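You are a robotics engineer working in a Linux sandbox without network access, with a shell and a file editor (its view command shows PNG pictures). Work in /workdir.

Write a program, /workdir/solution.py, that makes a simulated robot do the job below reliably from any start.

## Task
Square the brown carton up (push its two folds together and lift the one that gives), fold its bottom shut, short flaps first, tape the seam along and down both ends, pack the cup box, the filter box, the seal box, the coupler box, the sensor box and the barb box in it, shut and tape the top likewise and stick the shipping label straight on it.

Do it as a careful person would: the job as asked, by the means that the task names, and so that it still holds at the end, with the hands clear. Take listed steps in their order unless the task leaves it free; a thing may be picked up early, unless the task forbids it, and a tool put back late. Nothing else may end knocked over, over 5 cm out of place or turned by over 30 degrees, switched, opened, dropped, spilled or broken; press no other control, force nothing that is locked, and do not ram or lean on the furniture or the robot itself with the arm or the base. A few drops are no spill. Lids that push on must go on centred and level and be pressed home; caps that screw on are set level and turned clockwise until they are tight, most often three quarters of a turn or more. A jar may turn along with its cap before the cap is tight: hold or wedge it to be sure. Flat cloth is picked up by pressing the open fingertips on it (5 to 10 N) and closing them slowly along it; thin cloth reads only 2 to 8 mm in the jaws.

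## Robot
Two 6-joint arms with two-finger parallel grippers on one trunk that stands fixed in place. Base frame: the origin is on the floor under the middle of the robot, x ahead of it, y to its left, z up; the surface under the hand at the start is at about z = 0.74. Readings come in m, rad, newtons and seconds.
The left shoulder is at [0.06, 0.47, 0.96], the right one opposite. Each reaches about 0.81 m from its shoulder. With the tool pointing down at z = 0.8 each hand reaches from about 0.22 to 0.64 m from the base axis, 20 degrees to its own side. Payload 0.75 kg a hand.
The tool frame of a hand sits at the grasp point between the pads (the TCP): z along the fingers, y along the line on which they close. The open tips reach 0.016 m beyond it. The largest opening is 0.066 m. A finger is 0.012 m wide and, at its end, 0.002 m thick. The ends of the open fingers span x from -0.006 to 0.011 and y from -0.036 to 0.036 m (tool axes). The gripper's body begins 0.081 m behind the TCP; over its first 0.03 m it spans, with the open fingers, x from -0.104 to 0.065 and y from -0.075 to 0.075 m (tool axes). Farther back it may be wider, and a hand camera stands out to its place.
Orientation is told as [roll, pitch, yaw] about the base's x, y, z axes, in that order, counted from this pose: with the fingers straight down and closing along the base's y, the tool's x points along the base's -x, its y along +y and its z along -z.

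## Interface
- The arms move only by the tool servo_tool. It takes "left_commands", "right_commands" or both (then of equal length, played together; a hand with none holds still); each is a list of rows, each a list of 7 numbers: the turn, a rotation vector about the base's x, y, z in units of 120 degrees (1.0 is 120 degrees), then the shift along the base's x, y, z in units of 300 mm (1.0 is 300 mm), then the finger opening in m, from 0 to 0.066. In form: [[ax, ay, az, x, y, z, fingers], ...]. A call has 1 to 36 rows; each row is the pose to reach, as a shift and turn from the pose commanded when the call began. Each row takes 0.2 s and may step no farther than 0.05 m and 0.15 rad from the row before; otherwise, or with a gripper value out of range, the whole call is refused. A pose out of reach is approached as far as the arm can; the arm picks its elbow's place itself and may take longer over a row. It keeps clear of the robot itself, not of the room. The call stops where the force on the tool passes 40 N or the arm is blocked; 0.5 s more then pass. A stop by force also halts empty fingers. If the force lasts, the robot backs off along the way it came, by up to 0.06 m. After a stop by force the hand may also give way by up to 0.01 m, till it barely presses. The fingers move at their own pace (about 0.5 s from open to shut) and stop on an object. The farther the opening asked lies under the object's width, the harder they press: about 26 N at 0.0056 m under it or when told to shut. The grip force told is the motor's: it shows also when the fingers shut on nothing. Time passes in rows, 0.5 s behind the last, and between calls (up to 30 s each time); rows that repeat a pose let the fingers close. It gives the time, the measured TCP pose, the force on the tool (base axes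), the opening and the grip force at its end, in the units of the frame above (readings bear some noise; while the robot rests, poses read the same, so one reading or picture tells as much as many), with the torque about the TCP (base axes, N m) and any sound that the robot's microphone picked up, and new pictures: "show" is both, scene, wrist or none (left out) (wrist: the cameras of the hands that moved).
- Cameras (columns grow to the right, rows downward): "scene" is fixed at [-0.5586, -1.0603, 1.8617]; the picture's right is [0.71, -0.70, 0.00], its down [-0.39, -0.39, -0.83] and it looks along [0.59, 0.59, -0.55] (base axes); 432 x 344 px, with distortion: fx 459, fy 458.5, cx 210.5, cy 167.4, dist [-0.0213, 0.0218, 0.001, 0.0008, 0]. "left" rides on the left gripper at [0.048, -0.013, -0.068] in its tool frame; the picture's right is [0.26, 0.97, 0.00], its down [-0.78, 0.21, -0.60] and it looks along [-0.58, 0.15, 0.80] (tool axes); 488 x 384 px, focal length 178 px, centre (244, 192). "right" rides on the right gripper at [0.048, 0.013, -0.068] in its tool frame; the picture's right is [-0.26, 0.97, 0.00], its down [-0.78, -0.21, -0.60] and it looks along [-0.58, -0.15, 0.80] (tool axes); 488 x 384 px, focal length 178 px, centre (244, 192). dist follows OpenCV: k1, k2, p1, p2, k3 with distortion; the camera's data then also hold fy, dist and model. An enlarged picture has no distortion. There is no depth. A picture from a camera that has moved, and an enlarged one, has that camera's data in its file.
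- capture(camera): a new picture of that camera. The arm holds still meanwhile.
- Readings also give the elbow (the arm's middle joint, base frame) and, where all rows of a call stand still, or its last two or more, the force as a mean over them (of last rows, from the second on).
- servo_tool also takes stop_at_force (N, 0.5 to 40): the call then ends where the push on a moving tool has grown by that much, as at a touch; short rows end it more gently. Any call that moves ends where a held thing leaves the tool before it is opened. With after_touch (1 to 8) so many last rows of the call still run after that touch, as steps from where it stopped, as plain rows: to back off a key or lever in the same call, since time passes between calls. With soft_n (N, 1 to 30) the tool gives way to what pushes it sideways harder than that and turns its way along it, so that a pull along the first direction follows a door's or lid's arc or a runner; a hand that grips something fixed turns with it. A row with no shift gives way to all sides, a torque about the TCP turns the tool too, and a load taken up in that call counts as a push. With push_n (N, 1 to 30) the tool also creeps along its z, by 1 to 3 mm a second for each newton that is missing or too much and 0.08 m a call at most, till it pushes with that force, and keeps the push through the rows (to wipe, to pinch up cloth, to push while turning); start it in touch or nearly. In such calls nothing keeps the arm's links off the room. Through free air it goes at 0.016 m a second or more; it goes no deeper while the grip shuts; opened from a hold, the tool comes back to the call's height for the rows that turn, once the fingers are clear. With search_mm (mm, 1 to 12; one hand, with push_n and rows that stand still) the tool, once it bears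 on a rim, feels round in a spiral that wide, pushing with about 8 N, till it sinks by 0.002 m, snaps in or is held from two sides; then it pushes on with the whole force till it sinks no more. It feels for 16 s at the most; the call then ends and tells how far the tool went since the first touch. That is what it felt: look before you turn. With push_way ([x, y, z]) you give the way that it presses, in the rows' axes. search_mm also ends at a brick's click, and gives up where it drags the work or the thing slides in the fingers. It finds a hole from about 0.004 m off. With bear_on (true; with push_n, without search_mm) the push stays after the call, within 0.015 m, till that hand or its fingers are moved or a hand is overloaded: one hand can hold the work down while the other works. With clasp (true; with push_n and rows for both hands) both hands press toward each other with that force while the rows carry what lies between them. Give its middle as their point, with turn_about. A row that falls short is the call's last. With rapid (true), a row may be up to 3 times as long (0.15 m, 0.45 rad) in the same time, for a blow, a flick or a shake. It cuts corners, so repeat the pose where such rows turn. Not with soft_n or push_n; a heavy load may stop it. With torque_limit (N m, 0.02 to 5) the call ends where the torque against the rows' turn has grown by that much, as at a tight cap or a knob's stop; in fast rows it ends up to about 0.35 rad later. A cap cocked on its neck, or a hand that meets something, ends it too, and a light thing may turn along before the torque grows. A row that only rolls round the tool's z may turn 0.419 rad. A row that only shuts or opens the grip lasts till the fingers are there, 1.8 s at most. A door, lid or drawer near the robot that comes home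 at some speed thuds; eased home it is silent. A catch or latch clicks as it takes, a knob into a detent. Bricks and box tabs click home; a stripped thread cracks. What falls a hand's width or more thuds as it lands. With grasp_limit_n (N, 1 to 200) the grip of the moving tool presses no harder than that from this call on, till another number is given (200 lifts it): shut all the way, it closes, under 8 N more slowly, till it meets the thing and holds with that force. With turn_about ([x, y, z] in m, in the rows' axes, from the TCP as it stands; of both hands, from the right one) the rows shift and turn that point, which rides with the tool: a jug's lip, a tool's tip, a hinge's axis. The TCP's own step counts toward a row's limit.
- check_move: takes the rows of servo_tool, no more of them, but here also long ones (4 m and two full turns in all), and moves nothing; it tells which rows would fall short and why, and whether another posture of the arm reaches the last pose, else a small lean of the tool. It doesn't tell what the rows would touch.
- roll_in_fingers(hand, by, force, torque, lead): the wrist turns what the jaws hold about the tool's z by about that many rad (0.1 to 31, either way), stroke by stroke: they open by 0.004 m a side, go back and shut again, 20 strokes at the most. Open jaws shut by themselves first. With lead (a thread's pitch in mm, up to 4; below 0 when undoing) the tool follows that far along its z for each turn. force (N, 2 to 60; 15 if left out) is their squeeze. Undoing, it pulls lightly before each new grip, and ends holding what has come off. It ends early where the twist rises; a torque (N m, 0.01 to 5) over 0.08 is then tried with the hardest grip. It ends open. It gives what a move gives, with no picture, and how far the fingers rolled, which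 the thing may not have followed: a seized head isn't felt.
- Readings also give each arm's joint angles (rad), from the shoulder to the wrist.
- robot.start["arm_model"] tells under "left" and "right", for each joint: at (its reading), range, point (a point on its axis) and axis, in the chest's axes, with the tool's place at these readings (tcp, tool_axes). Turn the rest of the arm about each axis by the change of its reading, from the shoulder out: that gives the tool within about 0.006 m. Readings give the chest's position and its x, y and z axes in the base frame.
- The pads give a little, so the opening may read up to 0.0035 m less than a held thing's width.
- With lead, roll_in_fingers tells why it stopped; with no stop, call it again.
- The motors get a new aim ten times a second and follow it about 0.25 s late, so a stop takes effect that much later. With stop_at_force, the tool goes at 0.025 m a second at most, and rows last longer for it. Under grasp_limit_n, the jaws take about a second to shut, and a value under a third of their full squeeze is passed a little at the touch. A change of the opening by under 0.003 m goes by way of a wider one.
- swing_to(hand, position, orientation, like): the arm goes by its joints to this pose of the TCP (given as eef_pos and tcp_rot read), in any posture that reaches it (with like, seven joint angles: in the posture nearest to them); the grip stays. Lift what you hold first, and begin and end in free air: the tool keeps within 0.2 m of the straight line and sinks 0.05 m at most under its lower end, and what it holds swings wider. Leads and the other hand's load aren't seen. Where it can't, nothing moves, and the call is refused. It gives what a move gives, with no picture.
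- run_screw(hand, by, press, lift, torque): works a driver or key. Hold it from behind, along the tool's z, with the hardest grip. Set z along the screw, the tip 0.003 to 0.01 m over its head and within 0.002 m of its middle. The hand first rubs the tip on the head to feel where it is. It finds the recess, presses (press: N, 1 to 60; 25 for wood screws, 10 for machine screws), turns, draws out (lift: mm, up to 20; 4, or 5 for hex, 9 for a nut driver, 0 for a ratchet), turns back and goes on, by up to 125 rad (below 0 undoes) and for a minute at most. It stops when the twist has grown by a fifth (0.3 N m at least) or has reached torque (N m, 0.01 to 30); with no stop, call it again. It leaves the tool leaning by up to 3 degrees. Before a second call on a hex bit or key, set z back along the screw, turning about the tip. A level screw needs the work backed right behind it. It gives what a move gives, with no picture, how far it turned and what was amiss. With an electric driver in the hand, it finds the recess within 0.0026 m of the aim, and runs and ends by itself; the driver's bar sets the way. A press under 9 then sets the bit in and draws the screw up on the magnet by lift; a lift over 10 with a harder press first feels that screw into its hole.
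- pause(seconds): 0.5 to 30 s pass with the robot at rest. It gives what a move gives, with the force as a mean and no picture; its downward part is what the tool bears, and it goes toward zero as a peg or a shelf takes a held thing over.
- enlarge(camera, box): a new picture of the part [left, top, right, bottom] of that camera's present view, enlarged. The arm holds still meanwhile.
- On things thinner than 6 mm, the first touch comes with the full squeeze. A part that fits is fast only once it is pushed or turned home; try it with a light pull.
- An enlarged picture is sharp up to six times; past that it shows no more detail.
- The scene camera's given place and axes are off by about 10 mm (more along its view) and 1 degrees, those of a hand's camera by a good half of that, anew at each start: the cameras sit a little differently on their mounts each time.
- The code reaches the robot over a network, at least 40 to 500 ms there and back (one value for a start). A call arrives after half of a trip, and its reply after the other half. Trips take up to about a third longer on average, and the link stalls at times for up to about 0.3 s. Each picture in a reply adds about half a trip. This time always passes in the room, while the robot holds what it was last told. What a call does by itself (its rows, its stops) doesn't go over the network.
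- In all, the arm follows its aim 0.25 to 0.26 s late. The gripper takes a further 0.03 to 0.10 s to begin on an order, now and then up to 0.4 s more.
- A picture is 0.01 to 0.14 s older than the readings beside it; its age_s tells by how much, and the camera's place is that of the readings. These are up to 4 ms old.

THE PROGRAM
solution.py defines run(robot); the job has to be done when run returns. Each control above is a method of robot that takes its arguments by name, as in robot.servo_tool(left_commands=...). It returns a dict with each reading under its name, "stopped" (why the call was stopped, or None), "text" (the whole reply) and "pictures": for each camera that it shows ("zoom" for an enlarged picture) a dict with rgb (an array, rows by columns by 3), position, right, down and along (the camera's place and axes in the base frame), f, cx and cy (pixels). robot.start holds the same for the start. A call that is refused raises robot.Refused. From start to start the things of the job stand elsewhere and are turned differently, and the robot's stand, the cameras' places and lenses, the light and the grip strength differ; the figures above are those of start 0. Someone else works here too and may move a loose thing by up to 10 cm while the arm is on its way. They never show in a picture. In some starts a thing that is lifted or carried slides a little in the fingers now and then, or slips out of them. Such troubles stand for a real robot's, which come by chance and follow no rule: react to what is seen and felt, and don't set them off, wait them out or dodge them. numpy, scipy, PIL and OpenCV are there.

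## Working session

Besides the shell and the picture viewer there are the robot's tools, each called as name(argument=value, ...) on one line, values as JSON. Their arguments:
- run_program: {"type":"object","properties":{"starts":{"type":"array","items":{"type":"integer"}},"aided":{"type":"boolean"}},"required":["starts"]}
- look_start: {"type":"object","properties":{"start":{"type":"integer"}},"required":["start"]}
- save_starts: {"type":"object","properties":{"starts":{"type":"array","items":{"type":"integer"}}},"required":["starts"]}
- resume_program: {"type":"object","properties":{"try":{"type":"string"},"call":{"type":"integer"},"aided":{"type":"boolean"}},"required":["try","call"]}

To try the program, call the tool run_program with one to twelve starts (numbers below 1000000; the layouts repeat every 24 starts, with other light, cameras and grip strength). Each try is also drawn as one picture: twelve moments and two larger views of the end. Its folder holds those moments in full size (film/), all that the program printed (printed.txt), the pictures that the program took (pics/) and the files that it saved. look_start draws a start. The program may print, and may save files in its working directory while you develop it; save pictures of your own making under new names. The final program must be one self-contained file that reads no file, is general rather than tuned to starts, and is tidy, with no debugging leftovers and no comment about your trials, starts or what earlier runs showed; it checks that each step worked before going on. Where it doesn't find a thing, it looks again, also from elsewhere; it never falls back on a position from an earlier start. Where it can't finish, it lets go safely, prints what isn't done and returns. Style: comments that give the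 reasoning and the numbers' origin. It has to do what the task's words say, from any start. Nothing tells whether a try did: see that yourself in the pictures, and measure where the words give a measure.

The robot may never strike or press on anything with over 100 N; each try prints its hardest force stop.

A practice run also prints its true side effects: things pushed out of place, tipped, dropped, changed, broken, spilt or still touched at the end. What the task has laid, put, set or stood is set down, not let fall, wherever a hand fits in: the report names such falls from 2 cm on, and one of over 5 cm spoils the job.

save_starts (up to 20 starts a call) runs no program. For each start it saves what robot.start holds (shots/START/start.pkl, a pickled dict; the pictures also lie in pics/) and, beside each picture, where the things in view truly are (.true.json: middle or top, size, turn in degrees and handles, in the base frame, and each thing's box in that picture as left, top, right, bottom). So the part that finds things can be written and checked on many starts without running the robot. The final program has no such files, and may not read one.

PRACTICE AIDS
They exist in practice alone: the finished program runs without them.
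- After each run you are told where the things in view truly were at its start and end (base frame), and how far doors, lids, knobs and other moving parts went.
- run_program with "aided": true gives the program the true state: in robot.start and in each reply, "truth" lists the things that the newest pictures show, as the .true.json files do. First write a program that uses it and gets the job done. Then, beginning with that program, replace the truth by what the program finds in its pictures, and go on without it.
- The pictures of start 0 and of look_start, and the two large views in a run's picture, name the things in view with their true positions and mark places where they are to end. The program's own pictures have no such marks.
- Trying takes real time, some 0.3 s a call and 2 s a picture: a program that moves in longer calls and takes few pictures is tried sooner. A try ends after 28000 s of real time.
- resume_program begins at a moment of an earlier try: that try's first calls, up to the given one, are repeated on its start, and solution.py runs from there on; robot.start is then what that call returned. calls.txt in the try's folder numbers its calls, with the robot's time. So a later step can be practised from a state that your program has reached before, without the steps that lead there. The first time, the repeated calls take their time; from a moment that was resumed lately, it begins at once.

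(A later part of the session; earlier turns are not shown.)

```bash
cd /workdir; sed -n 1,480p src/50_job.py
```

```text
# ---------------------------------------------------------------- the job

# Where the fingertips go to look at a thing: back toward the robot, out to the arm's own side,
# and up, as shares of the distance. The later ones serve when the thing is not found.
VANTAGES = np.array([[-.25, .7, .75], [-.15, .35, 1.05], [.1, .9, .85]])
ABOVE = np.array([[-.3, 0, 1], [-.5, .3, 1.7], [-.1, -.2, 1.6]])
AROUND = np.array([[-.3, 0, 1], [-.25, .7, .75], [.1, 1, .6], [-.9, .4, .7]])
PARKED = Posture(np.array([.1, -.45, 1.9, 0, 1.5, .1]), WIDE)
LABEL_SPOT = -0.025, -0.036
PEEL = np.array([[-.03, 0, .003], [-.04, 0, .02]])
BESIDE_END = -END - ROLLER - 0.025, -0.03, -45  # where the gun waits to begin: s, z and lean
# Where the roller comes down on the seam (s, n), in the order tried. It truly runs some 9 mm farther out
# than the hand's camera reckons, give or take 4, and the tape takes only within about 15 mm of the seam.
LANDINGS = (-0.097, -0.009), (-0.087, -0.017), (-0.087, -0.001)
LEG = 0.045  # how far down an end the roller goes: to the middle of the wall
CREASE = 2.7  # N at the fingertips that fold a flap


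def one_finger(point, R, gap, side, push=ZERO):
    """The pose that puts the fingertip which lies toward side on the point."""
    return Pose(point - R[:, 1] * np.sign(R[:, 1] @ side) * (gap / 2 + 0.001), R, gap, push)


def on_label(middle, yaw, tilt, gap=0.0):
    """The right fingers on the near right corner of a label whose near third is bent up by tilt.

    They come from the side, as the wrist would be too near the shoulder in line with the label.
    """
    bend = spin(1, np.radians(tilt))
    corner = bend @ [-0.025, -0.022, 0] - LABEL_LENGTH / 6 * EX
    return Pose(middle + yawed(yaw) @ corner, yawed(yaw) @ bend @ axes(yawed(55)[:, 0], y=UP), gap)


class Job(Rig):
    """The steps of the job. Each begins by looking, so that it can be run again after a mishap."""

    def __init__(self, robot):
        super().__init__(robot)
        self.edge = self.carton = self.label = self.box_home = None
        self.gun = self.gun_home = self.gun_axes = self.seat = self.handle = self.lane = None
        self.shear, self.flaps = 2.0, np.zeros(2)
        self.boxes = {}
        self.ceiling = FEEDER  # top of the highest thing that the hands have to pass over

    def both(self, pose_of, values):
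        return {arm: [pose_of(arm.side, value) for value in values] for arm in self.arms}

    def reach(self, paths, bends=(1, -1)):
        self.approach(paths, self.ceiling + 0.025, bends)

    def park(self, arms):
        self.travel({arm: PARKED for arm in arms}, self.ceiling + 0.025)

    # ------------------------------------------------------------ looking

    def view(self, arms, target, vantage):
        goals = {}
        for arm in arms:
            away = vantage * [1, arm.side, 1]
            R = axes(-away, -EX) @ spin(1, 0.1)  # keeps the thing off the picture's upper edge
            goals[arm] = Posture(arm.solve(Pose(target + away, R, WIDE)), WIDE)
            goals[arm] = goals[arm]._replace(q=arm.raised(goals[arm].q, self.ceiling + 0.025))
        self.travel(goals, self.ceiling + 0.025)
        return self.look(arms)

    def seek(self, name, arms, target, vantages, colour, shape, guess, pitch, span, enough=0.6):
        """Finds a thing near where it was last, or else farther off and from more places."""
        views = []
        for vantage, wider in zip(vantages, (1, 1.5, 2)):
            views = views[-2:] + self.view(arms, target, vantage)
            for reach in (pitch[:2], wider * np.array(span[:2])):
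                values, quality = find(views, colour, shape, guess, pitch, np.r_[reach, span[2:]])
                if quality > enough:
                    return values
        raise Mishap('the %s is not to be seen as it should be' % name)

    def see_sleeve(self):
        middle = self.carton.at(-HALF_WIDTH * cos(self.shear), 0, HALF_WIDTH * sin(self.shear))
        *spot, self.shear = self.seek(
            'carton', self.arms, middle, 0.33 * VANTAGES, 'carton', sleeve, [*self.carton.spot, self.shear],
            [.03, .03, 10, 25], [.12, .15, 20, 75], 0.75)
        self.carton = Stand(*spot, TABLE)

    def see_carton(self, shut=False):
        """Finds the standing carton and, unless they are known to be shut, the angles of its flaps."""
        rim, count = self.carton.rim, 3 if shut else 5

        def shape(x, y, azimuth, short=90, long=90):
            return Stand(x, y, azimuth, rim).faces(min(short, 90), min(long, 90))

        values = self.seek('carton', self.arms, self.carton.at(0, 0, -0.03), 0.32 * VANTAGES, 'carton', shape,
                           [*self.carton.spot, *self.flaps][:count], [.025, .025, 10, 15, 15][:count],
                           [.125, .125, 40, 0, 0][:count], 0.75)
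        self.carton = Stand(*values[:3], rim)
        self.flaps = np.full(2, 90.0) if shut else np.minimum(values[3:], 90)

    def see_held_carton(self):
        c = self.carton
        if abs(c.local(self.left.now().p)[2] - SKIN) > 0.012:
            raise Mishap('the flaps are not down')
        self.carton = Stand(*self.seek(
            'shut carton', [self.right], c.at(-0.02, 0), 0.27 * VANTAGES, 'carton',
            lambda *spot: Stand(*spot, c.rim).faces(90, 90), c.spot, [.01, .01, 4], [.04, .04, 12], 0.7), c.rim)

    def see_gun(self):
        self.gun = self.seek('tape gun', [self.right], np.r_[self.gun[:2], GUN_LEVEL], 0.24 * ABOVE, 'red',
                             lying_gun, self.gun, [.02, .02, 12], [.14, .14, 48])

    def see_fallen_gun(self):
        """Looks near where the gun was last, right of the carton and, if the left hand is away, behind it."""
        spots = [(self.gun + self.gun_home) / 2, self.carton.at(-0.3, -0.05), self.carton.at(0.05, 0.1)]
        for spot in spots[:2] if self.left.pose.push.any() else spots:
            views = [self.view([self.right], np.r_[spot[:2], FEEDER], vantage)[0] for vantage in 0.25 * AROUND]
            found = fallen_gun(views, spot)
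            if found:
                return found
        raise Mishap('the tape gun is nowhere to be seen')

    def see_label(self):
        self.label = self.seek('label', [self.right], np.r_[self.label[:2], FEEDER], 0.15 * ABOVE, 'white',
                               flat_label, self.label, [.02, .02, 15], [.12, .12, 30])

    def see_box(self, name):
        self.boxes[name] = self.seek(
            name + ' box', [self.left], np.r_[self.boxes[name][:2], BOARD], 0.19 * ABOVE, BOXES[name],
            small_box(BOXES[name]), self.boxes[name], [.012, .012, 30], [.12, .12, 90], 0.5)

    def survey(self):
        """Calibrates the arms and finds everything on the table."""
        for arm in self.arms:
            self.anchor(arm)
        views = []
        for q in CALIBRATION:
            self.travel({arm: Posture(q + arm.offset, WIDE) for arm in self.arms}, 0.9)
            views += self.look(self.arms)
        doubt = calibrate(self.arms, views)
        for arm in self.arms:
            arm.adopt(Posture(CALIBRATION[-1] + arm.offset, WIDE))
            arm.grey = grey_of([view for view in views if view.arm is arm])
        if doubt > 0.003:
            raise Mishap('the cameras saw too little to calibrate the arms')
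        self.chart(views[:2] + views[-2:])

    def chart(self, views):
        """Searches the whole of the table that the arms reach, in views from high above."""
        left, right = views[::2], views[1::2]
        self.edge = table_edge(views[:2])
        spot, _ = find(views, 'carton', lambda *v: sleeve(*v, 2), [.45, .1, 90], [.05, .05, 15], [.15, .25, 30])
        self.carton = Stand(*spot, TABLE)
        self.gun, _ = find(right, 'red', lying_gun, [.45, -.3, 0], [.025, .025, 20], [.175, .225, 20])
        self.label, _ = find(right, 'white', flat_label, [.48, -.47, 0], [.025, .025, 20], [.175, .2, 20])
        # Shadows and the floor can pass for black or white, so the bright colours show where the board is.
        board = np.median([find(left, colour, small_box(colour), [.5, .4, 0], [.02, .02, 45], [.26, .28, 0])[0]
                           for colour in ('green', 'red', 'yellow')], axis=0) * [1, 1, 0]
        for name, colour in BOXES.items():
            spot, _ = find(left, colour, small_box(colour), board, [.02, .02, 45], [.16, .16, 0])
            self.boxes[name], _ = find(left, colour, small_box(colour), spot, [.01, .01, 30], [0, 0, 90])

    # ------------------------------------------------------------ choosing places

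    def inside_edge(self, margin):
        return self.edge[0] + 0.03 * self.edge[1] + margin

    def room(self, points):
        """How far these points keep from the gun and from the board under the boxes, in plan."""
        gun = np.array([GUN_ROLL, ZERO, GUN_GRIP, [-.235, .034, 0], [-.29, .034, 0]]) - GUN_GRIP
        discs = [(c, r) for c, r in zip(placed([gun], *self.gun)[0], [.057, .02, 0, 0, 0])]
        discs += [(spot, 0.06) for spot in self.boxes.values()]
        return min(norm(np.array(points)[:, :2] - c[:2], axis=1).min() - r for c, r in discs)

    def squaring_spot(self):
        """A place for the flat carton with room for a hand at each fold, and near the robot."""
        def merit(spot):
            flat, far = Stand(*spot, TABLE), -END - 2 * HALF_WIDTH
            points = [flat.at(s, n) for s in (END, far) for n in np.linspace(-.13, .13, 7)]
            points += [flat.at(s, n) for s in (END + .025, far - .055) for n in (-.03, .03)]
            feeder = norm(flat.at(far - 0.08, 0)[:2] - self.label[:2]) - 0.11  # from the right camera
            return (min(self.room(points), feeder, 0.02) - 0.1 * abs(spot[0] - 0.4)
                    - 0.05 * abs(spot[1] - 0.12) - 0.0005 * abs(spot[2] - 90))

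        nearest = max(0.36, self.inside_edge(0.09))
        return np.array(max(itertools.product(nearest + np.arange(0, .07, .02), np.arange(-.04, .25, .01),
                                              (82, 90, 98)), key=merit))

    def taping_spot(self):
        """The seam has to lie square to the right arm for the gun to reach down both ends."""
        x = max(0.39, self.inside_edge(0.11))
        shoulder = self.right.shoulder
        y = max(shoulder[1] + np.sqrt(0.575 ** 2 - (x - shoulder[0]) ** 2), self.gun[1] + 0.245)
        return np.array([x, y, 90 + heading([x, y] - shoulder[:2])])

    def packing_spot(self):
        """As near to the left arm as leaves its hand room between the spread flaps and the boxes."""
        x = max(0.37, self.inside_edge(0.065))
        y = min(spot[1] - 0.155 - np.sqrt(max(0, 0.11 ** 2 - max(0, spot[0] - x - HALF_WIDTH) ** 2))
                for spot in self.boxes.values())
        shoulder = self.left.shoulder
        return np.array([x, np.clip(y, shoulder[1] - np.sqrt(0.575 ** 2 - (x - shoulder[0]) ** 2), 0.1), 90])

    # ------------------------------------------------------------ squaring up

    def slide_flat(self, spot):
        """Slides the flat carton along the table under two fingertips."""
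        def pressing(side, t, height=0.0, force=6):
            flat = self.carton.toward(spot, t)
            point = flat.at(0.06, 0, 0.008) if side > 0 else flat.at(-0.09, 0, 0.012)
            return Pose(point + height * UP, flat.leaning(20 * side - 5, -12, -flat.n), 0, -force * UP)

        self.reach(self.both(lambda side, t: pressing(side, t, 0.05, 0), (0, 1)))
        self.move(self.both(lambda side, v: pressing(side, 0, *v), ((0, 0), (0, 6))), 0.012)
        self.move(self.both(pressing, np.linspace(0, 1, 5)), 0.008, rest=2)
        self.move(self.both(lambda side, v: pressing(side, 1, *v), ((0, 0), (0.06, 0))), 0.015)

    def square_up(self):
        self.see_sleeve()
        spot = self.squaring_spot()
        for leeway in ([.015, .01, 4], [.02, .015, 8]):
            if self.shear < 10 and (abs(self.carton.spot - spot) > leeway).any():
                self.slide_flat(spot)
                self.carton = Stand(*spot, TABLE)
                self.see_sleeve()
        for height in (0.007, 0.0055, 0.0085):
            if self.shear < 12:
                self.crack_open(height)
                self.see_sleeve()
        if 12 <= self.shear < 72:
            self.open_sleeve(np.clip(self.carton.spot[1] - spot[1] + 0.12, 0, 0.12))
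            self.see_sleeve()
        if not 72 <= self.shear < 108:
            raise Mishap('the carton is not square')

    def crack_open(self, height):
        """Pushes the two folds together and lifts the right one, till the creases take a set.

        The flat carton lies only 3 mm off its dead point, so it gives only if the fingertips'
        corners meet each fold between its two layers. The right corners are set at this height.
        """
        flat = self.carton
        # Over the gun's roll the right hand has to stand straighter, or its camera would rest on it.
        crowded = self.room([flat.at(-END - 2 * HALF_WIDTH - out, 0) for out in (0.07, 0.11)]) < 0.04

        def hand(side, angle=2.0, squeeze=0.0, down=0.0, out=-0.004, up=0.0):
            lean = ramp(angle, [10, 60], [16, 32])
            if crowded and side < 0 and angle < 5:
                lean = ramp(out, [0, 0.014], [12.5, 7])
            left = flat.at(0.11, 0, 0.012 * sin(lean))
            right = flat.at(-0.11 - 0.16 * cos(angle), 0, 0.16 * (sin(angle) - sin(2)) + height)
            R = flat.leaning(side * lean, 0, side * flat.s)
            return Pose((left if side > 0 else right) + 0.006 * R[:, 0] + flat.way(side * out, 0, up), R, 0.04,
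                        side * squeeze * unit(right - left) - down * (side > 0) * UP)

        def arc(force, *angles):
            """Returns how far apart the folds then are; the hands flex unseen by 1.1 mm a newton."""
            self.move(self.both(lambda side, angle: hand(side, angle, force * ramp(angle, [25, 45], [1, .5]), 4),
                                angles), 0.005, rest=2)
            return norm(self.left.now().p - self.right.now().p) + 0.0011 * force

        self.reach(self.both(lambda side, up: hand(side, out=0.014, up=up), (0.07, 0)))
        self.move(self.both(lambda side, up: hand(side, out=0.014, up=up), (0.004,)), 0.012)
        self.feel_table()
        level = hand(-1).p[2]
        for out in (0.016, 0.012, 0.009, 0.006, 0.003, 0):  # creeping up, with the height put right at each step
            self.move({self.left: hand(1, out=out, up=0.003 + out / 4), self.right: hand(-1, out=out)}, 0.003, rest=1)
            height += 0.7 * (level - self.right.now().p[2]) * (out > 0)
        self.move(self.both(lambda side, down: hand(side, down=down), (4,)), rest=1)
        # By 25 degrees the folds have come 9 mm closer, unless the carton merely tilts or has slipped.
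        apart = arc(8, 2)
        arc(8, 10, 18)
        for force in (8, 11, 14, 17):
            closer = apart - arc(force, 25)
            if closer > 0.005:
                break
        if 0.005 < closer < 0.022:
            self.ceiling, self.shear = TABLE + 0.1, 26.0
            arc(force, 35, 45, 55, 60, 50, 40, 30)
        else:
            arc(4, 15, 6)
        self.move({arm: [shifted(arm.pose, flat.way(arm.side * out, 0, up), push=ZERO)
                         for out, up in ((0, 0), (0.015, 0.003), (0.025, 0.06))] for arm in self.arms}, 0.008)

    def open_sleeve(self, slide):
        """Takes the right fold on along its arc, well past square: the card springs back by half.

        The left fingers stand against their fold as a stop, and slide the carton toward the right
        arm. The right ones straddle theirs, so that it cannot slip up past them.
        """
        flat, first, fork = self.carton, self.shear, 0.04

        def hand(side, angle, share=1.0):
            left = flat.at(0.11 - slide * ramp(angle, [max(40, first + 10), 92], [0, 1]), 0)
            right = left + flat.way(-0.22 - 0.16 * cos(angle), 0, 0.16 * sin(angle))
            push = share * side * 3.5 * unit(right - left)
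            if side > 0:
                R = flat.leaning(ramp(angle, [30, 100], [20, 52]), 0, -flat.n)
                # They stay down on the table while the wall is flat enough for them to ride up it.
                height, down = ramp(angle, [30, 42, 90], [0, .004, .008]), ramp(angle, [30, 40], [3, 0])
                return Pose(left + flat.way(0.003, 0, height), R, 0.002, push - share * down * UP)
            lean = ramp(angle, [20, 70, 135], [30, 45, 25])
            R, slope = flat.leaning(-lean, 0, -flat.n), max(angle, 90 - lean)
            inset = fork * (cos(lean) + sin(lean) * cos(slope) / sin(slope)) - 2 * SKIN
            return one_finger(right + flat.way(inset, 0, 3 * SKIN), R, fork, flat.s,
                              push if angle < 115 else push * UP)

        def beside(side, out, up):
            return shifted(hand(side, first, 0), flat.way(side * out, 0, up))

        arcs = self.both(hand, np.linspace(first, 112, 10))
        self.reach({arm: [beside(arm.side, 0.015, 0.07)] + arcs[arm] for arm in self.arms})
        self.move(self.both(lambda side, out: beside(side, out, out / 5), (0.015, 0)), 0.008)
        self.ceiling = TABLE + 2 * (HALF_WIDTH + SKIN)
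        self.move(arcs, 0.008)
        self.move({self.left: [shifted(self.left.pose, flat.way(*by), push=ZERO)
                               for by in ((.04, 0, .03), (.25, 0, .15))], self.right: hand(-1, 116)}, 0.02)
        self.move({self.right: [hand(-1, angle) for angle in (125, 132, 138)]}, 0.006, rest=5)
        back = [shifted(hand(-1, angle, 0), flat.way(0, 0, ramp(angle, [90, 135], [.025, 0])))
                for angle in range(135, 80, -10)]
        self.move({self.right: back + [shifted(back[-1], flat.way(-0.03, 0, 0.04))]}, 0.008)
        self.carton, self.shear = Stand(*flat.at(-slide, 0)[:2], flat.spot[2], TABLE), 84.0

    def feel_table(self):
        """Presses the fingertips on the table: the cameras leave an arm's height a few mm off."""
        self.move({arm: shifted(arm.pose, (TABLE - arm.pose.p[2]) * UP, push=-4 * UP) for arm in self.arms},
                  0.004, rest=2)
        for arm in self.arms:
            p, R = arm.now()[:2]
            lowest = p[2] - 0.006 * abs(R[2, 0]) - arm.gap / 2 * abs(R[2, 1])
            arm.shoulder[2] += np.clip(TABLE - lowest, -0.006, 0.006)
            arm.adopt(arm.posture)

    # ------------------------------------------------------------ carrying the carton

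    def carry(self, hold, shares, force):
        """Clasps the end walls, lifts the carton a little, and takes it through hold(side, share)."""
        def clasp(side, share, lift=0.0, out=0.0, squeeze=force):
            pose, s = hold(side, share)
            return shifted(pose, lift * UP + side * out * s, push=-side * squeeze * s)

        way = self.both(lambda side, share: clasp(side, share, 0.012), shares)
        self.reach({arm: [clasp(arm.side, 0, 0.07, 0.03, 0)] + way[arm] for arm in self.arms})
        self.move(self.both(lambda side, out: clasp(side, 0, 0, out, 0), (0.018,)), 0.02)
        self.move(self.both(lambda side, squeeze: clasp(side, 0, 0, 0, squeeze), (0, force)), 0.005, rest=2)
        if norm(self.left.now().p - self.right.now().p) < 2 * END - 0.012:
            raise Mishap('the carton is not between the hands')
        self.move(way, 0.009)
        self.move(self.both(lambda side, v: clasp(side, 1, 0, *v), ((0, force), (0.003, 0))), 0.004, rest=2)
        self.move(self.both(lambda side, v: clasp(side, 1, *v, 0), ((0.005, 0.025), (0.07, 0.04))), 0.012)

    def stand_up(self):
        """Rolls the lying carton away from the robot onto its top flaps."""
        self.see_sleeve()
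        lying, slant = self.carton, cos(self.shear) / sin(self.shear)
        start = Stand(*lying.at(-HALF_WIDTH * slant, 0)[:2], lying.spot[2], TABLE)
        spot = np.array([max(0.39, self.inside_edge(0.11)), max(0.0, self.gun[1] + 0.31), 90])

        def hold(side, share):
            now, roll = start.toward(spot, share), 90 * share
            M = turned(now.s, roll)
            middle = now.at(0, 0, 0.083 * cos(roll) + 0.128 * sin(roll))
            R = M @ now.leaning(side * (70 + 19.9 * share), 0, -UP)
            return Pose(middle + M @ now.way(side * END - 0.035 * slant, -0.005, 0.035), R, 0.055), now.s

        self.carry(hold, np.linspace(0, 1, 7), 5)
        self.carton, self.ceiling = Stand(*spot, UPSIDE_DOWN), UPSIDE_DOWN + FLAP

    def pinch(self, stand, end, angle, gap):
        """The fingers astride a short flap, from above and leaning a little toward the robot."""
        along = stand.way(-end * sin(angle), 0, cos(angle))
        return Pose(stand.on_short(end, angle, 0.05), axes(sin(15) * stand.n - cos(15) * along, -stand.n), gap)

    def pinch_short_flaps(self, paths):
        self.reach({arm: [backed(path[0], 0.06, gap=0.05)] + path for arm, path in paths.items()})
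        self.move({arm: path[0]._replace(gap=0.05) for arm, path in paths.items()}, 0.02)
        self.move({arm: path[0] for arm, path in paths.items()}, rest=3)

    def release_flaps(self):
        self.grip(self.arms, 0.04)
        self.move({arm: backed(arm.pose, 0.06) for arm in self.arms}, 0.02)

    def bring_to_gun(self):
        """Lifts the open carton by its short flaps to the taping place."""
        self.see_carton()
        start, spot, short = self.carton, self.taping_spot(), self.flaps[0]
        if (abs(start.spot - spot) < [.02, .02, 6]).all():
            return

        def hold(side, v):
            share, angle, lift = v
            return shifted(self.pinch(start.toward(spot, share), side, angle, 0), lift * UP)

        way = [(0, angle, 0) for angle in np.linspace(short, 0, 4)]
        way += [(share, 0, 0.012) for share in np.linspace(0, 1, 9)]
        way += [(1, 0, 0)]
        self.pinch_short_flaps(self.both(hold, way))
        self.ceiling = start.rim + FLAP
        self.move(self.both(hold, way), 0.008)
        self.release_flaps()
        self.carton, self.flaps[0] = Stand(*spot, start.rim), short / 2

    def turn_back(self):
        """Brings the taped carton's ends round to face the arms, the only way that both can roll it."""
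        self.see_carton(shut=True)
        start, spot = self.carton, self.packing_spot()
        spot[:2] = max(spot[0], self.inside_edge(0.1)), max(spot[1], self.gun[1] + 0.3)

        def hold(side, share):
            now = start.toward(spot, share)
            R = now.leaning(20 * side, -25 * (side < 0), side * now.s)
            return Pose(now.at(side * (END + 0.005), 0, -0.028), R, 0.03), now.s

        self.carry(hold, np.linspace(0, 1, 9), 4)
        self.carton = Stand(*spot, UPSIDE_DOWN)

    def turn_over(self):
        self.see_carton(shut=True)
        start, spot = Stand(*self.carton.spot, TABLE), self.packing_spot()
        before = 0.11  # height of the grip, which lies near the centre of gravity
        after = UPSIDE_DOWN + SKIN - TABLE - before

        def hold(side, share):
            now, roll = start.toward(spot, share), 180 * share
            height = 0.083 * sin(roll) + max(before * cos(roll), -after * cos(roll))
            tilt = ramp(share, [0, 1], [20, -30])  # keeps the wrists above the things on the table
            R = turned(now.s, roll) @ axes(now.way(-side * cos(tilt), 0, -sin(tilt)), UP)
            return Pose(now.at(side * END, 0, height + 0.04 * sin(roll)), R, 0.06), now.s

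        self.carry(hold, np.linspace(0, 1, 13), 6)
        self.carton, self.flaps, self.ceiling = Stand(*spot, UPRIGHT), np.zeros(2), UPRIGHT + FLAP

    # ------------------------------------------------------------ folding and taping

    def fold_short_flaps(self):
        """Pushes both short flaps down against each other; the right fingers then hold both."""
        c = self.carton

        def pushing(side, angle, off=0.0, force=CREASE):
            push = -force * c.way(side * cos(angle), 0, sin(angle))
            if side > 0:
                return Pose(c.on_short(1, angle, 0.055, off + 0.006, 0.02), c.leaning(42, 0, -UP), 0.05, push)
            R = c.leaning(ramp(angle, [0, 80], [0, -25]), ramp(angle, [20, 80], [-30, -21]), -c.n)
            return one_finger(c.on_short(-1, angle, 0.06, off + 0.003, 0.02), R, 0.06, -c.s, push)

        first = min(self.flaps[0], 0)
        arcs = self.both(pushing, (15, 30, 45, 60, 75, 88))
        self.reach({arm: [shifted(pushing(arm.side, first, 0.015, 0), 0.05 * UP)] + arcs[arm] for arm in self.arms})
        self.move(self.both(lambda side, off: pushing(side, first, off, 0), (0.015, 0)), 0.012)
        self.move(arcs, 0.006)
        R = self.right.pose.R
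        self.move({self.right: [one_finger(c.at(0.045, 0.02, 0.018), R, 0.06, c.s, -CREASE * UP),
                                one_finger(c.at(0.05, 0.02), R, 0.06, c.s, -CREASE * UP)]}, 0.006)
        self.move({self.left: [shifted(self.left.pose, c.way(*by), push=ZERO) for by in ((.02, 0, .03), (.12, 0, .06))],
                   self.right: self.right.pose._replace(push=-4 * UP)}, 0.02)

    def on_near_flap(self, angle, off=0.0, force=1.35 * CREASE):
        """The right fingers lie in their arm's own plane, so that the wrist can pass through straight."""
        c = self.carton
        point, lean = c.on_long(-1, angle, 0.06, 0.006 + off, 0.02), ramp(angle, [-45, 0], [70, 40])
        R = axes(sin(lean) * unit((point - self.right.shoulder) * [1, 1, 0]) - cos(lean) * UP, -UP)
        return Pose(point, R, 0.02, force * c.way(0, cos(angle), -sin(angle)))

    def fold_long_flaps(self):
        """Folds the near long flap shut over the short ones, and the far one part of the way.

        A crease is stiffer than the carton is heavy, so a lone push would only shove the carton.
        The left hand bends the far flap in a pinch, till it keeps the short ones down, and holds
        against the right hand's push on the near flap.
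        """
        c, left, right, first, near = self.carton, self.left, self.right, self.flaps[1], self.on_near_flap

        def pinching(angle, gap=0.0, push=ZERO):
            along = c.way(0, -sin(angle), cos(angle))
            R = axes(-cos(25) * c.s - sin(25) * along, -along)
            return Pose(c.on_long(1, angle, 0.048, 0, 0.08), R, gap, push)

        bend = [pinching(angle) for angle in np.linspace(first, 40, 8)]
        self.glide(left, [], [backed(bend[0], 0.07, gap=0.04)] + bend + [pinching(60)])
        self.move({left: pinching(first, 0.04)}, 0.018)
        self.grip([left], 0)
        self.move({left: bend}, 0.006)
        arc = [near(angle) for angle in np.linspace(first + 15, 90, 8)]
        self.move({right: backed(right.pose, 0.04)}, 0.015)
```

```bash
cd /workdir; sed -n 481,960p src/50_job.py
```

```text
        self.glide(right, [c.at(0.02, -0.05, 0.125), near(first, 0.04).p + 0.06 * UP], [near(first, 0.03, 0)] + arc)
        self.move({left: [pinching(50), pinching(60)], right: near(first, 0, 0)}, 0.01)
        self.move({right: arc, left: [pinching(60, 0, -pose.push * [1, 1, 0]) for pose in arc]}, 0.006)
        self.flaps = np.array([88.0, 55.0])  # to which they would spring back
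        self.move({left: [pinching(angle) for angle in (50, 40, 30)]}, 0.008)
        self.grip([left], 0.04)
        self.move({left: backed(left.pose, 0.07)}, 0.015)

    def refold_near_flap(self):
        """Once creased, a flap that has sprung back gives to a lone push."""
        arc = [self.on_near_flap(angle, 0, ramp(angle, [50, 90], [0, CREASE])) for angle in range(30, 91, 10)]
        self.ceiling = self.carton.rim + FLAP
        self.park([self.left])
        self.reach({self.right: [shifted(arc[0], 0.04 * UP)] + arc})
        self.move({self.right: arc}, 0.006)

    def hold_seam(self):
        """Shuts the far flap, and has the left fingers take both long flaps over from the right ones."""
        c, left, right = self.carton, self.left, self.right

        def far(angle, off=0.0):
            return Pose(c.on_long(1, angle, 0.05, 0.006 + off, 0.08),
                        c.leaning(25, ramp(angle, [30, 90], [25, 8]), c.s), 0.01, -ramp(angle, [30, 90], [0, 5]) * UP)

        arc = [far(angle) for angle in range(30, 91, 10)]
        self.glide(left, [], [shifted(far(30, 0.03), c.way(0.06, 0, 0.03))] + arc)
        self.move({left: far(30, 0.03)}, 0.015)
        self.move({left: arc}, 0.006)
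        # The far finger stays put while the other one crosses the seam and comes down beyond it.
        spot, R = c.at(0.08, 0.034, SKIN), left.pose.R
        self.move({left: [one_finger(spot, R, gap, c.n, -5 * UP) for gap in np.linspace(0.01, WIDE, 12)]})
        self.move({left: one_finger(spot, c.leaning(40, 0, c.s), WIDE, c.n, -12 * UP)}, 0.005)
        self.move({right: [shifted(right.pose, c.way(*by), push=ZERO)
                           for by in ((0, -.03, .05), (-.1, -.05, .12))]}, 0.015)
        self.see_held_carton()
        self.ceiling = c.rim + 0.01

    # ------------------------------------------------------------ handling the tape gun

    def shut_on_gun(self, grasp):
        self.move({self.right: grasp._replace(gap=0.05, push=ZERO)}, 0.015, rest=1)
        self.grip([self.right], 0)
        if not NARROWEST['tape gun'] < self.right.gap < 0.042:  # the handle is 39 mm from corner to corner
            raise Mishap('the tape gun is not in the hand')

    def release_gun(self):
        self.grip([self.right], 0.05)
        self.move({self.right: backed(self.right.pose, 0.08)}, 0.02)

    def sliding_home(self):
        """The hand's way with a gun that lies flat: along the table, with part of its weight taken."""
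        return [Pose(np.r_[spot[:2], GUN_LEVEL + GUN_GRIP[2]], yawed(spot[2]) @ GUN_IN_HAND, 0, lift * UP)
                for spot, lift in ((self.gun, 0), (self.gun, 2), (self.gun_home, 2), (self.gun_home, 0))]

    def lifting_home(self, middle, nose, roll):
        """The hand's way with a fallen gun, which it takes from above and turns high over the carton.

        One hold cannot roll it far. From its edge it is tipped half over, and settles on its plate;
        from upside down it is first stood on edge, on its roll and roller.
        """
        right, (*spot, yaw) = self.right, self.gun_home
        ahead = 0.025 * (1 - nose[2] ** 2)  # clear of the plate, and with a steep handle's end clear of the palm
        outward = (middle + ahead * nose - right.shoulder) * [1, 1, 0]
        down = unit(ramp(norm(outward), [.53, .592, .67, .72], [0, .1, .45, .8]) * unit(outward) - UP)
        point = middle + ahead * nose + 0.01 * down
        point[2] = max(point[2], TABLE + 0.016)
        slew, pitch, rolled = {0: (0, 0, 0), 180: (-90, 50, -90)}.get(roll, (roll / 4, 32 * nose @ down, roll / 2))
        G = yawed(yaw + slew) @ turned(EY, pitch) @ turned(EX, rolled)
        turn, lying = G @ gun_frame(nose, down, roll).T, gun_frame(nose, -UP, roll)
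        body = (middle - point + (np.vstack([GUN_MIDDLE, GUN_HULL, *GUN_TAPE]) - GUN_HANDLE) @ lying.T) @ turn.T
        place = np.r_[spot, 0] + yawed(yaw) @ (GUN_MIDDLE - GUN_GRIP) + 0.03 * G[:, 2] - body[0]
        place[2] = TABLE + 0.003 - body[:, 2].min()
        # In a weak grip the nose sinks; coming down backward lets it rise again without digging in.
        high = np.r_[place[:2] + 0.04 * G[:2, 0], self.ceiling + 0.13]
        ways = [[Pose(point, R, 0), Pose(point + 0.1 * UP - 0.03 * unit(outward), R, 0), Pose(high, R, 0),
                 Pose(high, turn @ R, 0), Pose(place, turn @ R, 0)] for R in (axes(down, nose), axes(down, -nose))]
        return min(ways, key=lambda way: min(right.rehearse(way, bend)[1] for bend in (1, -1)))

    def fetch_gun(self):
        """Finds the gun, and brings it back to its own place if need be. Tells whether it had to."""
        for moves in range(6):
            flat = self.succeeds('find the tape gun', self.see_gun)
            if self.gun_home is None:
                self.gun_home = self.gun.copy()
            if flat and (abs(self.gun - self.gun_home) < [0.02, 0.02, 10]).all():
                return moves > 0
            way = self.sliding_home() if flat else self.lifting_home(*self.see_fallen_gun())
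            self.approach({self.right: [backed(way[0], 0.08, gap=0.05)] + way}, TABLE + 0.25)  # over a gun on end
            self.shut_on_gun(way[0])
            self.move({self.right: way}, 0.009)
            self.gun = self.gun_home.copy()
            self.release_gun()
        raise Mishap('the tape gun is not in its place')

    def take_gun(self):
        right = self.right
        if self.fetch_gun():
            self.see_held_carton()
        self.hold_gun(0, 0, 0, 0)
        self.lane = LANDINGS[0][1]
        way = self.gun_way()
        right.unload()
        self.travel({right: Posture(right.solve(backed(way[0], 0.08), -1), 0.05)}, self.ceiling + 0.025)
        self.shut_on_gun(shifted(way[0], -0.005 * UP))
        right.holds, right.spot = 'tape gun', self.gun
        self.hold_gun(0, 0, 0, 0)
        self.move({right: way}, 0.009)
        self.handle = right.gap

    def hold_gun(self, *seat):
        """Tells the right arm where the gun sits in its fingers."""
        right, self.seat = self.right, np.array(seat, float)
        right.point, self.gun_axes = seated_gun(*seat)
        right.load = GUN_WEIGHT, right.point + self.gun_axes @ GUN_MIDDLE
        right.hull = np.vstack([HULL, right.point + GUN_HULL @ self.gun_axes.T])

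    def see_seat(self):
        view, = self.look([self.right])
        self.hold_gun(*gun_seat(view, self.right.now(), self.seat))

    def wielding(self, roller, G, push=ZERO):
        """The hand's pose for this place of the roller and these axes of the gun."""
        R = G @ self.gun_axes.T
        return Pose(roller - R @ self.right.point, R, 0, push)

    def gun_way(self):
        """Poses from where the gun lies to just before the carton's right end, low over the table.

        It rears up on its nose first: lifted level, its weight would twist it in any grip under
        27 N. It starts rolled by 12 degrees, or the wrist could not be bent the way that taping needs.
        """
        (*spot, yaw), point = self.gun_home, self.right.point
        nose = np.r_[spot, GUN_LEVEL] + yawed(yaw) @ (GUN_HULL[0] - GUN_GRIP * [1, 1, 0])
        poses = []
        for share in np.linspace(0, 1, 9):
            G = yawed(yaw - 35 * share ** 2) @ turned(EY, 45 * share) @ turned(EX, 12 + 48 * share)
            poses.append(self.wielding(nose - G @ GUN_HULL[0] - 0.004 * share * UP, G, -1.0 * UP))
        a, b = shifted(poses[-1], 0.025 * UP, push=ZERO), self.roller(*BESIDE_END)
        for share in np.linspace(0, 1, 7):
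            pose = between(shifted(a, a.R @ point), shifted(b, b.R @ point), share)
            poses.append(shifted(pose, -pose.R @ point))
        return poses

    def withdraw_gun(self):
        """Takes the gun from wherever it is on the seam to the carton's right side."""
        c, right = self.carton, self.right
        s, n, z = c.local(right.pose.p + right.pose.R @ right.point)
        if s > -END - ROLLER - 0.015 and abs(n) < 0.05:
            out = shifted(right.pose, 0.015 * np.sign(s) * (z < 0) * c.s, push=ZERO)
            self.move({right: [out, shifted(out, max(0, 0.05 - z) * UP), self.roller(min(s, 0), 0.05, 0)]}, 0.02)
            for s, z, lean in ((-END - 0.045, 0.04, -35), BESIDE_END):
                self.feel_pry(np.sign(self.seat[3]))
                self.move({right: self.roller(s, z, lean)}, 0.02)

    def lay_gun_down(self):
        right, way = self.right, self.gun_way()[::-1]
        self.move({right: way[np.argmin([norm(pose.R - right.pose.R) for pose in way]):]}, 0.009)
        down = shifted(right.pose, -0.005 * UP, push=ZERO)
        right.unload()
        self.move({right: down}, rest=1)
        self.release_gun()

    def return_gun(self):
        if self.right.holds:
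            self.withdraw_gun()
            self.see_seat()
            self.lay_gun_down()
        self.move({self.left: [backed(self.left.pose, 0), backed(self.left.pose, 0.06)]}, 0.012)
        self.fetch_gun()
        self.gun_home = None

    def roller(self, s, z, lean, skew=0.0, push=ZERO):
        """The gun's roller in the seam's plane. The handle leans toward the left arm; skew lifts the wrist."""
        c = self.carton
        x, y = -c.way(sin(lean), 0, cos(lean)), c.way(-cos(lean), 0, sin(lean))
        return self.wielding(c.at(s, self.lane, z), turned(c.s, skew) @ np.column_stack([x, y, np.cross(x, y)]), push)

    def feel_pry(self, way):
        """The fingers part by 0.15 to 0.3 mm for each degree that the handle turns between them."""
        parted = self.right.gap - self.handle
        self.hold_gun(*self.seat[:3], way * ramp(parted, [.0002, .0005, .0018, .008], [0, 3, 8.5, 27]))

    def roll(self, stations, inward):
        """Rolls through stations (as roller takes them) on one face of the carton, pressing inward.

        The tape takes from 4.3 N on. The arm presses as hard as meant only if it is aimed at the
        very spot where it is stopped, so the aim follows the face, and the gun as it gives way.
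        Returns how much farther in the face was felt than it was seen.
        """
        c, right, depth, lag = self.carton, self.right, 0.0, ZERO
        most = ramp(right.squeeze, [22, 27], [5, 6])  # more would pry the gun out of a weak grip
        for k, (s, z, *angles) in enumerate(stations[:1] + stations + stations[-1:]):
            push = min(4 + k, most, ramp(abs(self.seat[3]), [6, 14, 26], [6, 5, 4.5])) * inward
            self.move({right: shifted(self.roller(s, z, *angles, push=push), depth * inward - lag)}, 0.004)
            p, R = right.now()[:2]
            self.feel_pry(np.sign(np.cross(push, R @ right.point) @ R[:, 2]))
            error = p + R @ right.point - c.at(s, self.lane, z)
            depth = np.clip(error @ inward, -0.015, 0.015)
            lag = np.clip(lag + 0.5 * (error - depth * inward), -0.008, 0.008)
            if depth > 0.014:  # the roller has run off the face
                break
        return depth

    def ease(self):
        """Stops pressing, and takes back the turn by which the hand made up for the gun's."""
        right = self.right
        R = right.pose.R @ yawed(self.seat[3])
        self.move({right: right.pose._replace(R=R, push=ZERO)}, 0.006)
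        self.feel_pry(np.sign(self.seat[3]))

    def start_tape(self, lean, first, lane):
        """Rolls the tape up the right end and to the middle of the seam. Tells whether it ran.

        On the end the gun leans far from the wall, which shortens the lever that pries it from the
        fingers; any farther, and its roll would meet the table.
        """
        c, right, roller = self.carton, self.right, self.roller
        wall, top, self.lane = END + ROLLER, SKIN + ROLLER, lane
        self.see_seat()
        self.move({right: [roller(-wall - 0.012, -LEG, lean), roller(-wall, -LEG, lean)]}, 0.01)
        depth = self.roll([(-wall, z, lean) for z in (-LEG, *np.linspace(-LEG, -0.007, 5))], c.s)
        self.ease()
        first += max(0, depth - 0.003)  # by the end as felt, less what the hand flexes
        self.move({right: [roller(depth - wall, 0.026, -35), roller(depth - wall, 0.026, 5)]}, 0.005)
        self.feel_pry(np.sign(self.seat[3]))
        self.move({right: [roller(first, 0.026, 5), roller(first, top, 5)]}, 0.005)
        self.heard = ''
        self.roll([(s, top, 5) for s in (first, -0.08, -0.04, 0)], -UP)
        if self.heard.count('rip') >= 3:  # the roll rips once for every 20 mm or so
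            return True
        self.ease()
        self.withdraw_gun()
        return False

    def run_tape(self):
        """Tapes from low on the right end, along the seam and down the left end, and cuts the tape."""
        c, left, right, roller = self.carton, self.left, self.right, self.roller
        wall, top = END + ROLLER, SKIN + ROLLER
        # On the lower, upright carton the gun stands steeper on both ends: its roll would meet the table
        # at the right one, and the hand the robot's platform at the left one, where the wrist is lifted too.
        flat, steep, skew = (-55, 64, 10) if c.rim < UPSIDE_DOWN else (-63, 78, 0)
        if not any(self.start_tape(flat, *landing) for landing in LANDINGS):
            raise Mishap('no tape came off the roll')
        # Half the seam holds the flaps now; the left hand makes way and steadies the carton.
        aside = Pose(c.at(0.02, 0.066, SKIN), c.leaning(25, 35, c.s), 0)
        self.move({right: roller(0, top, -20, push=-3 * UP)}, 0.006)
        self.move({left: [shifted(left.pose, up * UP, push=ZERO) for up in (0, 0.04)]}, 0.01)
        self.glide(left, [aside.p + c.way(0.06, 0.02, 0.04)], [shifted(aside, 0.02 * UP), aside])
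        self.move({left: [aside, aside._replace(push=-12 * UP)]}, 0.01, rest=2)
        depth = self.roll([(s, top, lean) for s, lean in ((0, 10), (0.04, 12), (0.08, 20), (0.102, 22))], -UP)
        top, leg = top - min(depth, 0.006), LEG + min(depth, 0.006) / 2
        self.ease()
        # The soft arm trails, so the roller goes round the edge in the air, or it would stick on it.
        self.move({right: [roller(END, top + 0.007, 30), roller(wall + 0.008, top + 0.004, 50),
                           roller(wall + 0.008, -0.008, 75, skew), roller(wall, -0.01, 78, skew)]}, 0.005)
        wall -= self.roll([(wall, z, ramp(z, [-leg, -0.01], [steep, 78]), skew)
                           for z in (-0.01, *np.linspace(-0.01, -leg, 5))], -c.s)
        self.ease()
        # Tipping the gun up brings its blade, 0.0266 m from the roller's axis, against the tape.
        self.move({right: [roller(wall + max(0, 0.0266 * cos(lean + 23) - ROLLER), -leg, lean, push=-2.5 * c.s)
                           for lean in range(50, 29, -5)]}, 0.004)
        self.move({right: [roller(wall + 0.005, -leg, 30), roller(wall + 0.025, -leg, 30)]}, 0.006)
        self.feel_pry(np.sign(self.seat[3]))

    def check_tape(self):
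        """Looks along the seam from above both ends, between the fingers."""
        self.see_carton(shut=True)
        c = self.carton
        self.reach(self.both(lambda side, s: Pose(c.at(side * s, -0.014, 0.035), c.leaning(0, -22, side * c.s), WIDE),
                             [0.17]))
        if not all([taped(view, c) for view in self.look(self.arms)]):
            raise Mishap('the tape does not cover the whole seam')

    def shut_and_tape(self):
        if self.gun_home is not None:  # it was not put back, and may have fallen into the way
            self.fetch_gun()
        self.see_carton()
        if self.flaps[1] < 30:
            self.fold_short_flaps()
            self.fold_long_flaps()
        else:
            self.refold_near_flap()
        self.hold_seam()
        if not self.attempt('pick up the tape gun', self.take_gun, [self.right]):
            raise Mishap('the tape gun cannot be picked up')
        self.move({self.left: self.left.pose}, rest=2)  # presses anew, in case a stop has eased it
        self.run_tape()
        self.attempt('put the tape gun back', self.return_gun, self.arms)
        self.check_tape()

    # ------------------------------------------------------------ packing

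    def spread_flaps(self):
        """Bends all four flaps outward: the hand is as wide as the opening."""
        self.see_carton()
        c = self.carton
        arcs = self.both(lambda side, angle: self.pinch(c, side, angle, 0.008),
                         [*np.linspace(self.flaps[0], -75, 6), -60, -45, -38])
        self.pinch_short_flaps(arcs)
        self.move(arcs, 0.007)
        self.release_flaps()

        def pushing(side, angle, off=0.0, force=4.0):
            return Pose(c.on_long(side, angle, 0.058, -0.005 - off, 0.005 * side),
                        c.leaning(35 * side, 0, side * c.s), 0.002, force * c.way(0, side * cos(angle), sin(angle)))

        arcs = self.both(pushing, (-15, -30, -45, -60, -75, -85))
        self.reach({arm: [shifted(pushing(arm.side, 0, 0.02, 0), 0.06 * UP)] + arcs[arm] for arm in self.arms})
        self.move(self.both(lambda side, off: pushing(side, 0, off, 0), (0.02, 0)), 0.015)
        self.move(arcs, 0.006, rest=2)
        self.move(self.both(lambda side, angle: pushing(side, angle, 0.01, 0), (-60, -45, -20)), 0.01)
        self.move({arm: shifted(arm.pose, 0.07 * UP) for arm in self.arms})
        self.flaps = np.array([-33.0, -42.0])
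        self.see_carton()
        if self.flaps.max() > -18:
            raise Mishap('the flaps do not stay spread')
        self.ceiling = UPRIGHT + FLAP * cos(self.flaps.max())
        self.park([self.right])

    def in_carton(self, s, n):
        """The left hand on a box on the carton's floor, leaning toward the middle of the opening."""
        c = self.carton
        return Pose(c.at(s, n, TABLE + 0.027 - UPRIGHT), c.leaning(-170 * s, -250 * n, c.s), 0.027)

    def box_grasp(self, x, y, yaw):
        c, point, long_way = self.carton, np.array([x, y, BOARD + 0.016]), yawed(yaw)[:, 0]
        s, n, _ = c.local(point)
        away = c.way(s - np.clip(s, -0.155, 0.155), n - np.clip(n, -HALF_WIDTH, HALF_WIDTH))
        outward = (point - self.left.shoulder) * [1, 1, 0]
        if away.any():
            # Near the flaps the hand leans away and turns its narrower side to them; far out it leans to reach.
            z = -UP - ramp(norm(away), [.07, .12], [.27, 0]) * unit(away)
            needed = ramp(norm(outward), [.53, .592, .67, .72], [-.3, 0, .37, .7])
            z += max(0, needed - z @ unit(outward)) * unit(outward)
            facing = -away if norm(away) < 0.14 else c.s - EX
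        else:  # it has slipped out over the carton
            z, facing = self.in_carton(s, n).R[:, 2], c.s
        return Pose(point, axes(z, long_way * np.sign(long_way @ facing)), 0.062)

    def pack(self, name):
        """Sets a box into its own place of three rows of two, with room for a finger between them."""
        left, c = self.left, self.carton
        row, file = divmod(list(BOXES).index(name), 2)
        place = self.in_carton(-0.052 + 0.062 * row, 0.029 - 0.058 * file)
        self.see_box(name)
        if norm(self.boxes[name][:2] - place.p[:2]) < 0.008:
            return
        grasp = self.box_grasp(*self.boxes[name])
        self.reach({left: [backed(grasp, 0.1), grasp]}, bends=[1])  # so that the wrist need not flip with the box
        self.move({left: grasp}, 0.02, rest=1)
        self.grip([left], place.gap)
        if not 0.031 < left.gap < 0.046:
            raise Mishap('the %s box is not in the hand' % name)
        left.holds, left.spot, self.box_home = 'box', self.boxes[name], left.pose
        self.move({left: backed(left.pose, 0.12)}, 0.02)
        left.hull = np.vstack([HULL, [[.028, 0, .025], [-.028, 0, .025]]])
        self.set_box_down(place)
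        self.boxes[name] = np.r_[place.p[:2], c.spot[2]]
        if not covered(*self.look([left]), place.p, c.spot[2]):
            raise Mishap('the %s box is not in its place' % name)

    def set_box_down(self, place):
        left = self.left
        self.reach({left: [backed(place, 0.18), place]}, bends=[1])
        self.move({left: place}, 0.018, rest=1)
        left.unload()
        self.grip([left], 0.048)
        self.move({left: backed(left.pose, 0.17)})

    # ------------------------------------------------------------ the label

    def take_label(self):
        right = self.right
        self.see_label()
        middle, yaw = np.r_[self.label[:2], FEEDER - 0.005], self.label[2]
        pinch = on_label(middle, yaw, 12, 0.03)
        self.reach({right: [shifted(backed(pinch, 0.04), 0.09 * UP), pinch]})
        self.move({right: [backed(pinch, 0.04), pinch]}, 0.012)
        self.grip([right], 0)
        self.move({right: [on_label(middle + yawed(yaw) @ by, yaw, 12) for by in PEEL]}, 0.004)
        self.move({right: shifted(right.pose, 0.12 * UP)}, 0.015)

    def lay_label(self):
        c, left, right = self.carton, self.left, self.right
        middle, yaw = c.at(*LABEL_SPOT, SKIN), c.spot[2] - 180
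        way = [on_label(middle + c.way(-ahead, 0, up), yaw, 36)
               for ahead, up in ((.028, .1), (.028, .058), (.012, .04), (.003, .02), (0, .004))]
        self.reach({right: way})
        self.move({right: way}, 0.005)
        press = Pose(middle - 0.025 * c.s, c.leaning(20, 35, c.s), 0)
        self.reach({left: [backed(press, 0.07), press]})
        self.move({left: [press, press._replace(push=-8 * UP)]}, 0.01, rest=2)
        self.grip([right], 0.012)
        self.move({right: [shifted(right.pose, c.way(*by)) for by in ((.02, -.02, .012), (.028, -.028, .03))]}, 0.004)
        self.move({left: [backed(left.pose, 0), backed(left.pose, 0.07)]}, 0.012)
        self.park([left])

    def press_label(self):
        c, right = self.carton, self.right
        dabs = []
        for s, n in itertools.product((-.019, 0, .019), (-.027, -.009, .009, .027)):
            dab = Pose(c.at(*LABEL_SPOT, SKIN) + c.way(s, n), c.leaning(0, -12, -c.n), 0.055)
            dabs += [shifted(dab, 0.012 * UP), dab, *[dab._replace(push=-12 * UP)] * 3, dab, shifted(dab, 0.012 * UP)]
        self.reach({right: [shifted(dabs[0], 0.04 * UP), dabs[-1]]})
        self.move({right: dabs}, 0.012)
        self.move({right: backed(right.pose, 0.06)})

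    def stick_label(self):
        self.see_carton(shut=True)
        self.take_label()
        self.lay_label()
        self.press_label()
        self.see_carton(shut=True)
        middle, yaw = self.carton.at(*LABEL_SPOT, SKIN), self.carton.spot[2]
        spot = self.seek('label', [self.right], middle, 0.15 * ABOVE, 'white', lambda *v: flat_label(*v, middle[2]),
                         [*middle[:2], yaw], [.02, .02, 15], [.04, .04, 30])
        if norm(spot[:2] - middle[:2]) > 0.03 or abs(spot[2] - yaw) > 8:
            raise Mishap('the label is not straight on the carton')

    def steps(self):
        return [('look over the table', self.survey), ('square the carton up', self.square_up),
                ('stand it bottom up', self.stand_up), ('bring it to the gun', self.bring_to_gun),
                ('shut and tape the bottom', self.shut_and_tape), ('bring it between the arms', self.turn_back),
                ('turn it over', self.turn_over), ('spread the top flaps', self.spread_flaps),
                *[('pack the %s box' % name, lambda name=name: self.pack(name)) for name in BOXES],
                ('bring it to the gun again', self.bring_to_gun), ('shut and tape the top', self.shut_and_tape),
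                ('stick the label on', self.stick_label), ('take the hands away', lambda: self.park(self.arms))]

    # ------------------------------------------------------------ when a step fails

    def let_go(self, arms):
        """Eases off, puts back what is still held, and draws the hands clear."""
        for arm in arms:
            if arm.holds and arm.gap < NARROWEST[arm.holds]:
                arm.spot[:2] = arm.now().p[:2]
                arm.unload()
        self.move({arm: arm.pose._replace(push=ZERO, gap=arm.pose.gap if arm.holds else max(arm.gap, 0.025))
                   for arm in arms}, rest=2)
        low = [arm for arm in arms if arm.pose.p[2] < self.ceiling + 0.02 and not arm.holds]
        if low:
            self.move({arm: backed(arm.pose, 0.05) for arm in low}, 0.01)
        if self.right.holds:
            self.withdraw_gun()
            self.lay_gun_down()
        if self.left.holds:
            self.set_box_down(self.box_home)
        self.park(arms)
        for arm in arms:
            self.anchor(arm)

    def succeeds(self, name, step):
        try:
            step()
        except (Mishap, self.robot.Refused) as trouble:
            print('Trying to %s: %s.' % (name, trouble))
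            return False
        return True

    def attempt(self, name, step, arms):
        for _ in range(3):
            if self.succeeds(name, step):
                return True
            if not any(self.succeeds('let go', lambda: self.let_go(arms)) for _ in range(3)):
                break
        return False


def run(robot):
    job = Job(robot)
    steps = job.steps()
    while steps and job.attempt(*steps[0], job.arms):
        steps.pop(0)
    print('Not done: %s.' % '; '.join(name for name, _ in steps) if steps else 'Done.')
```

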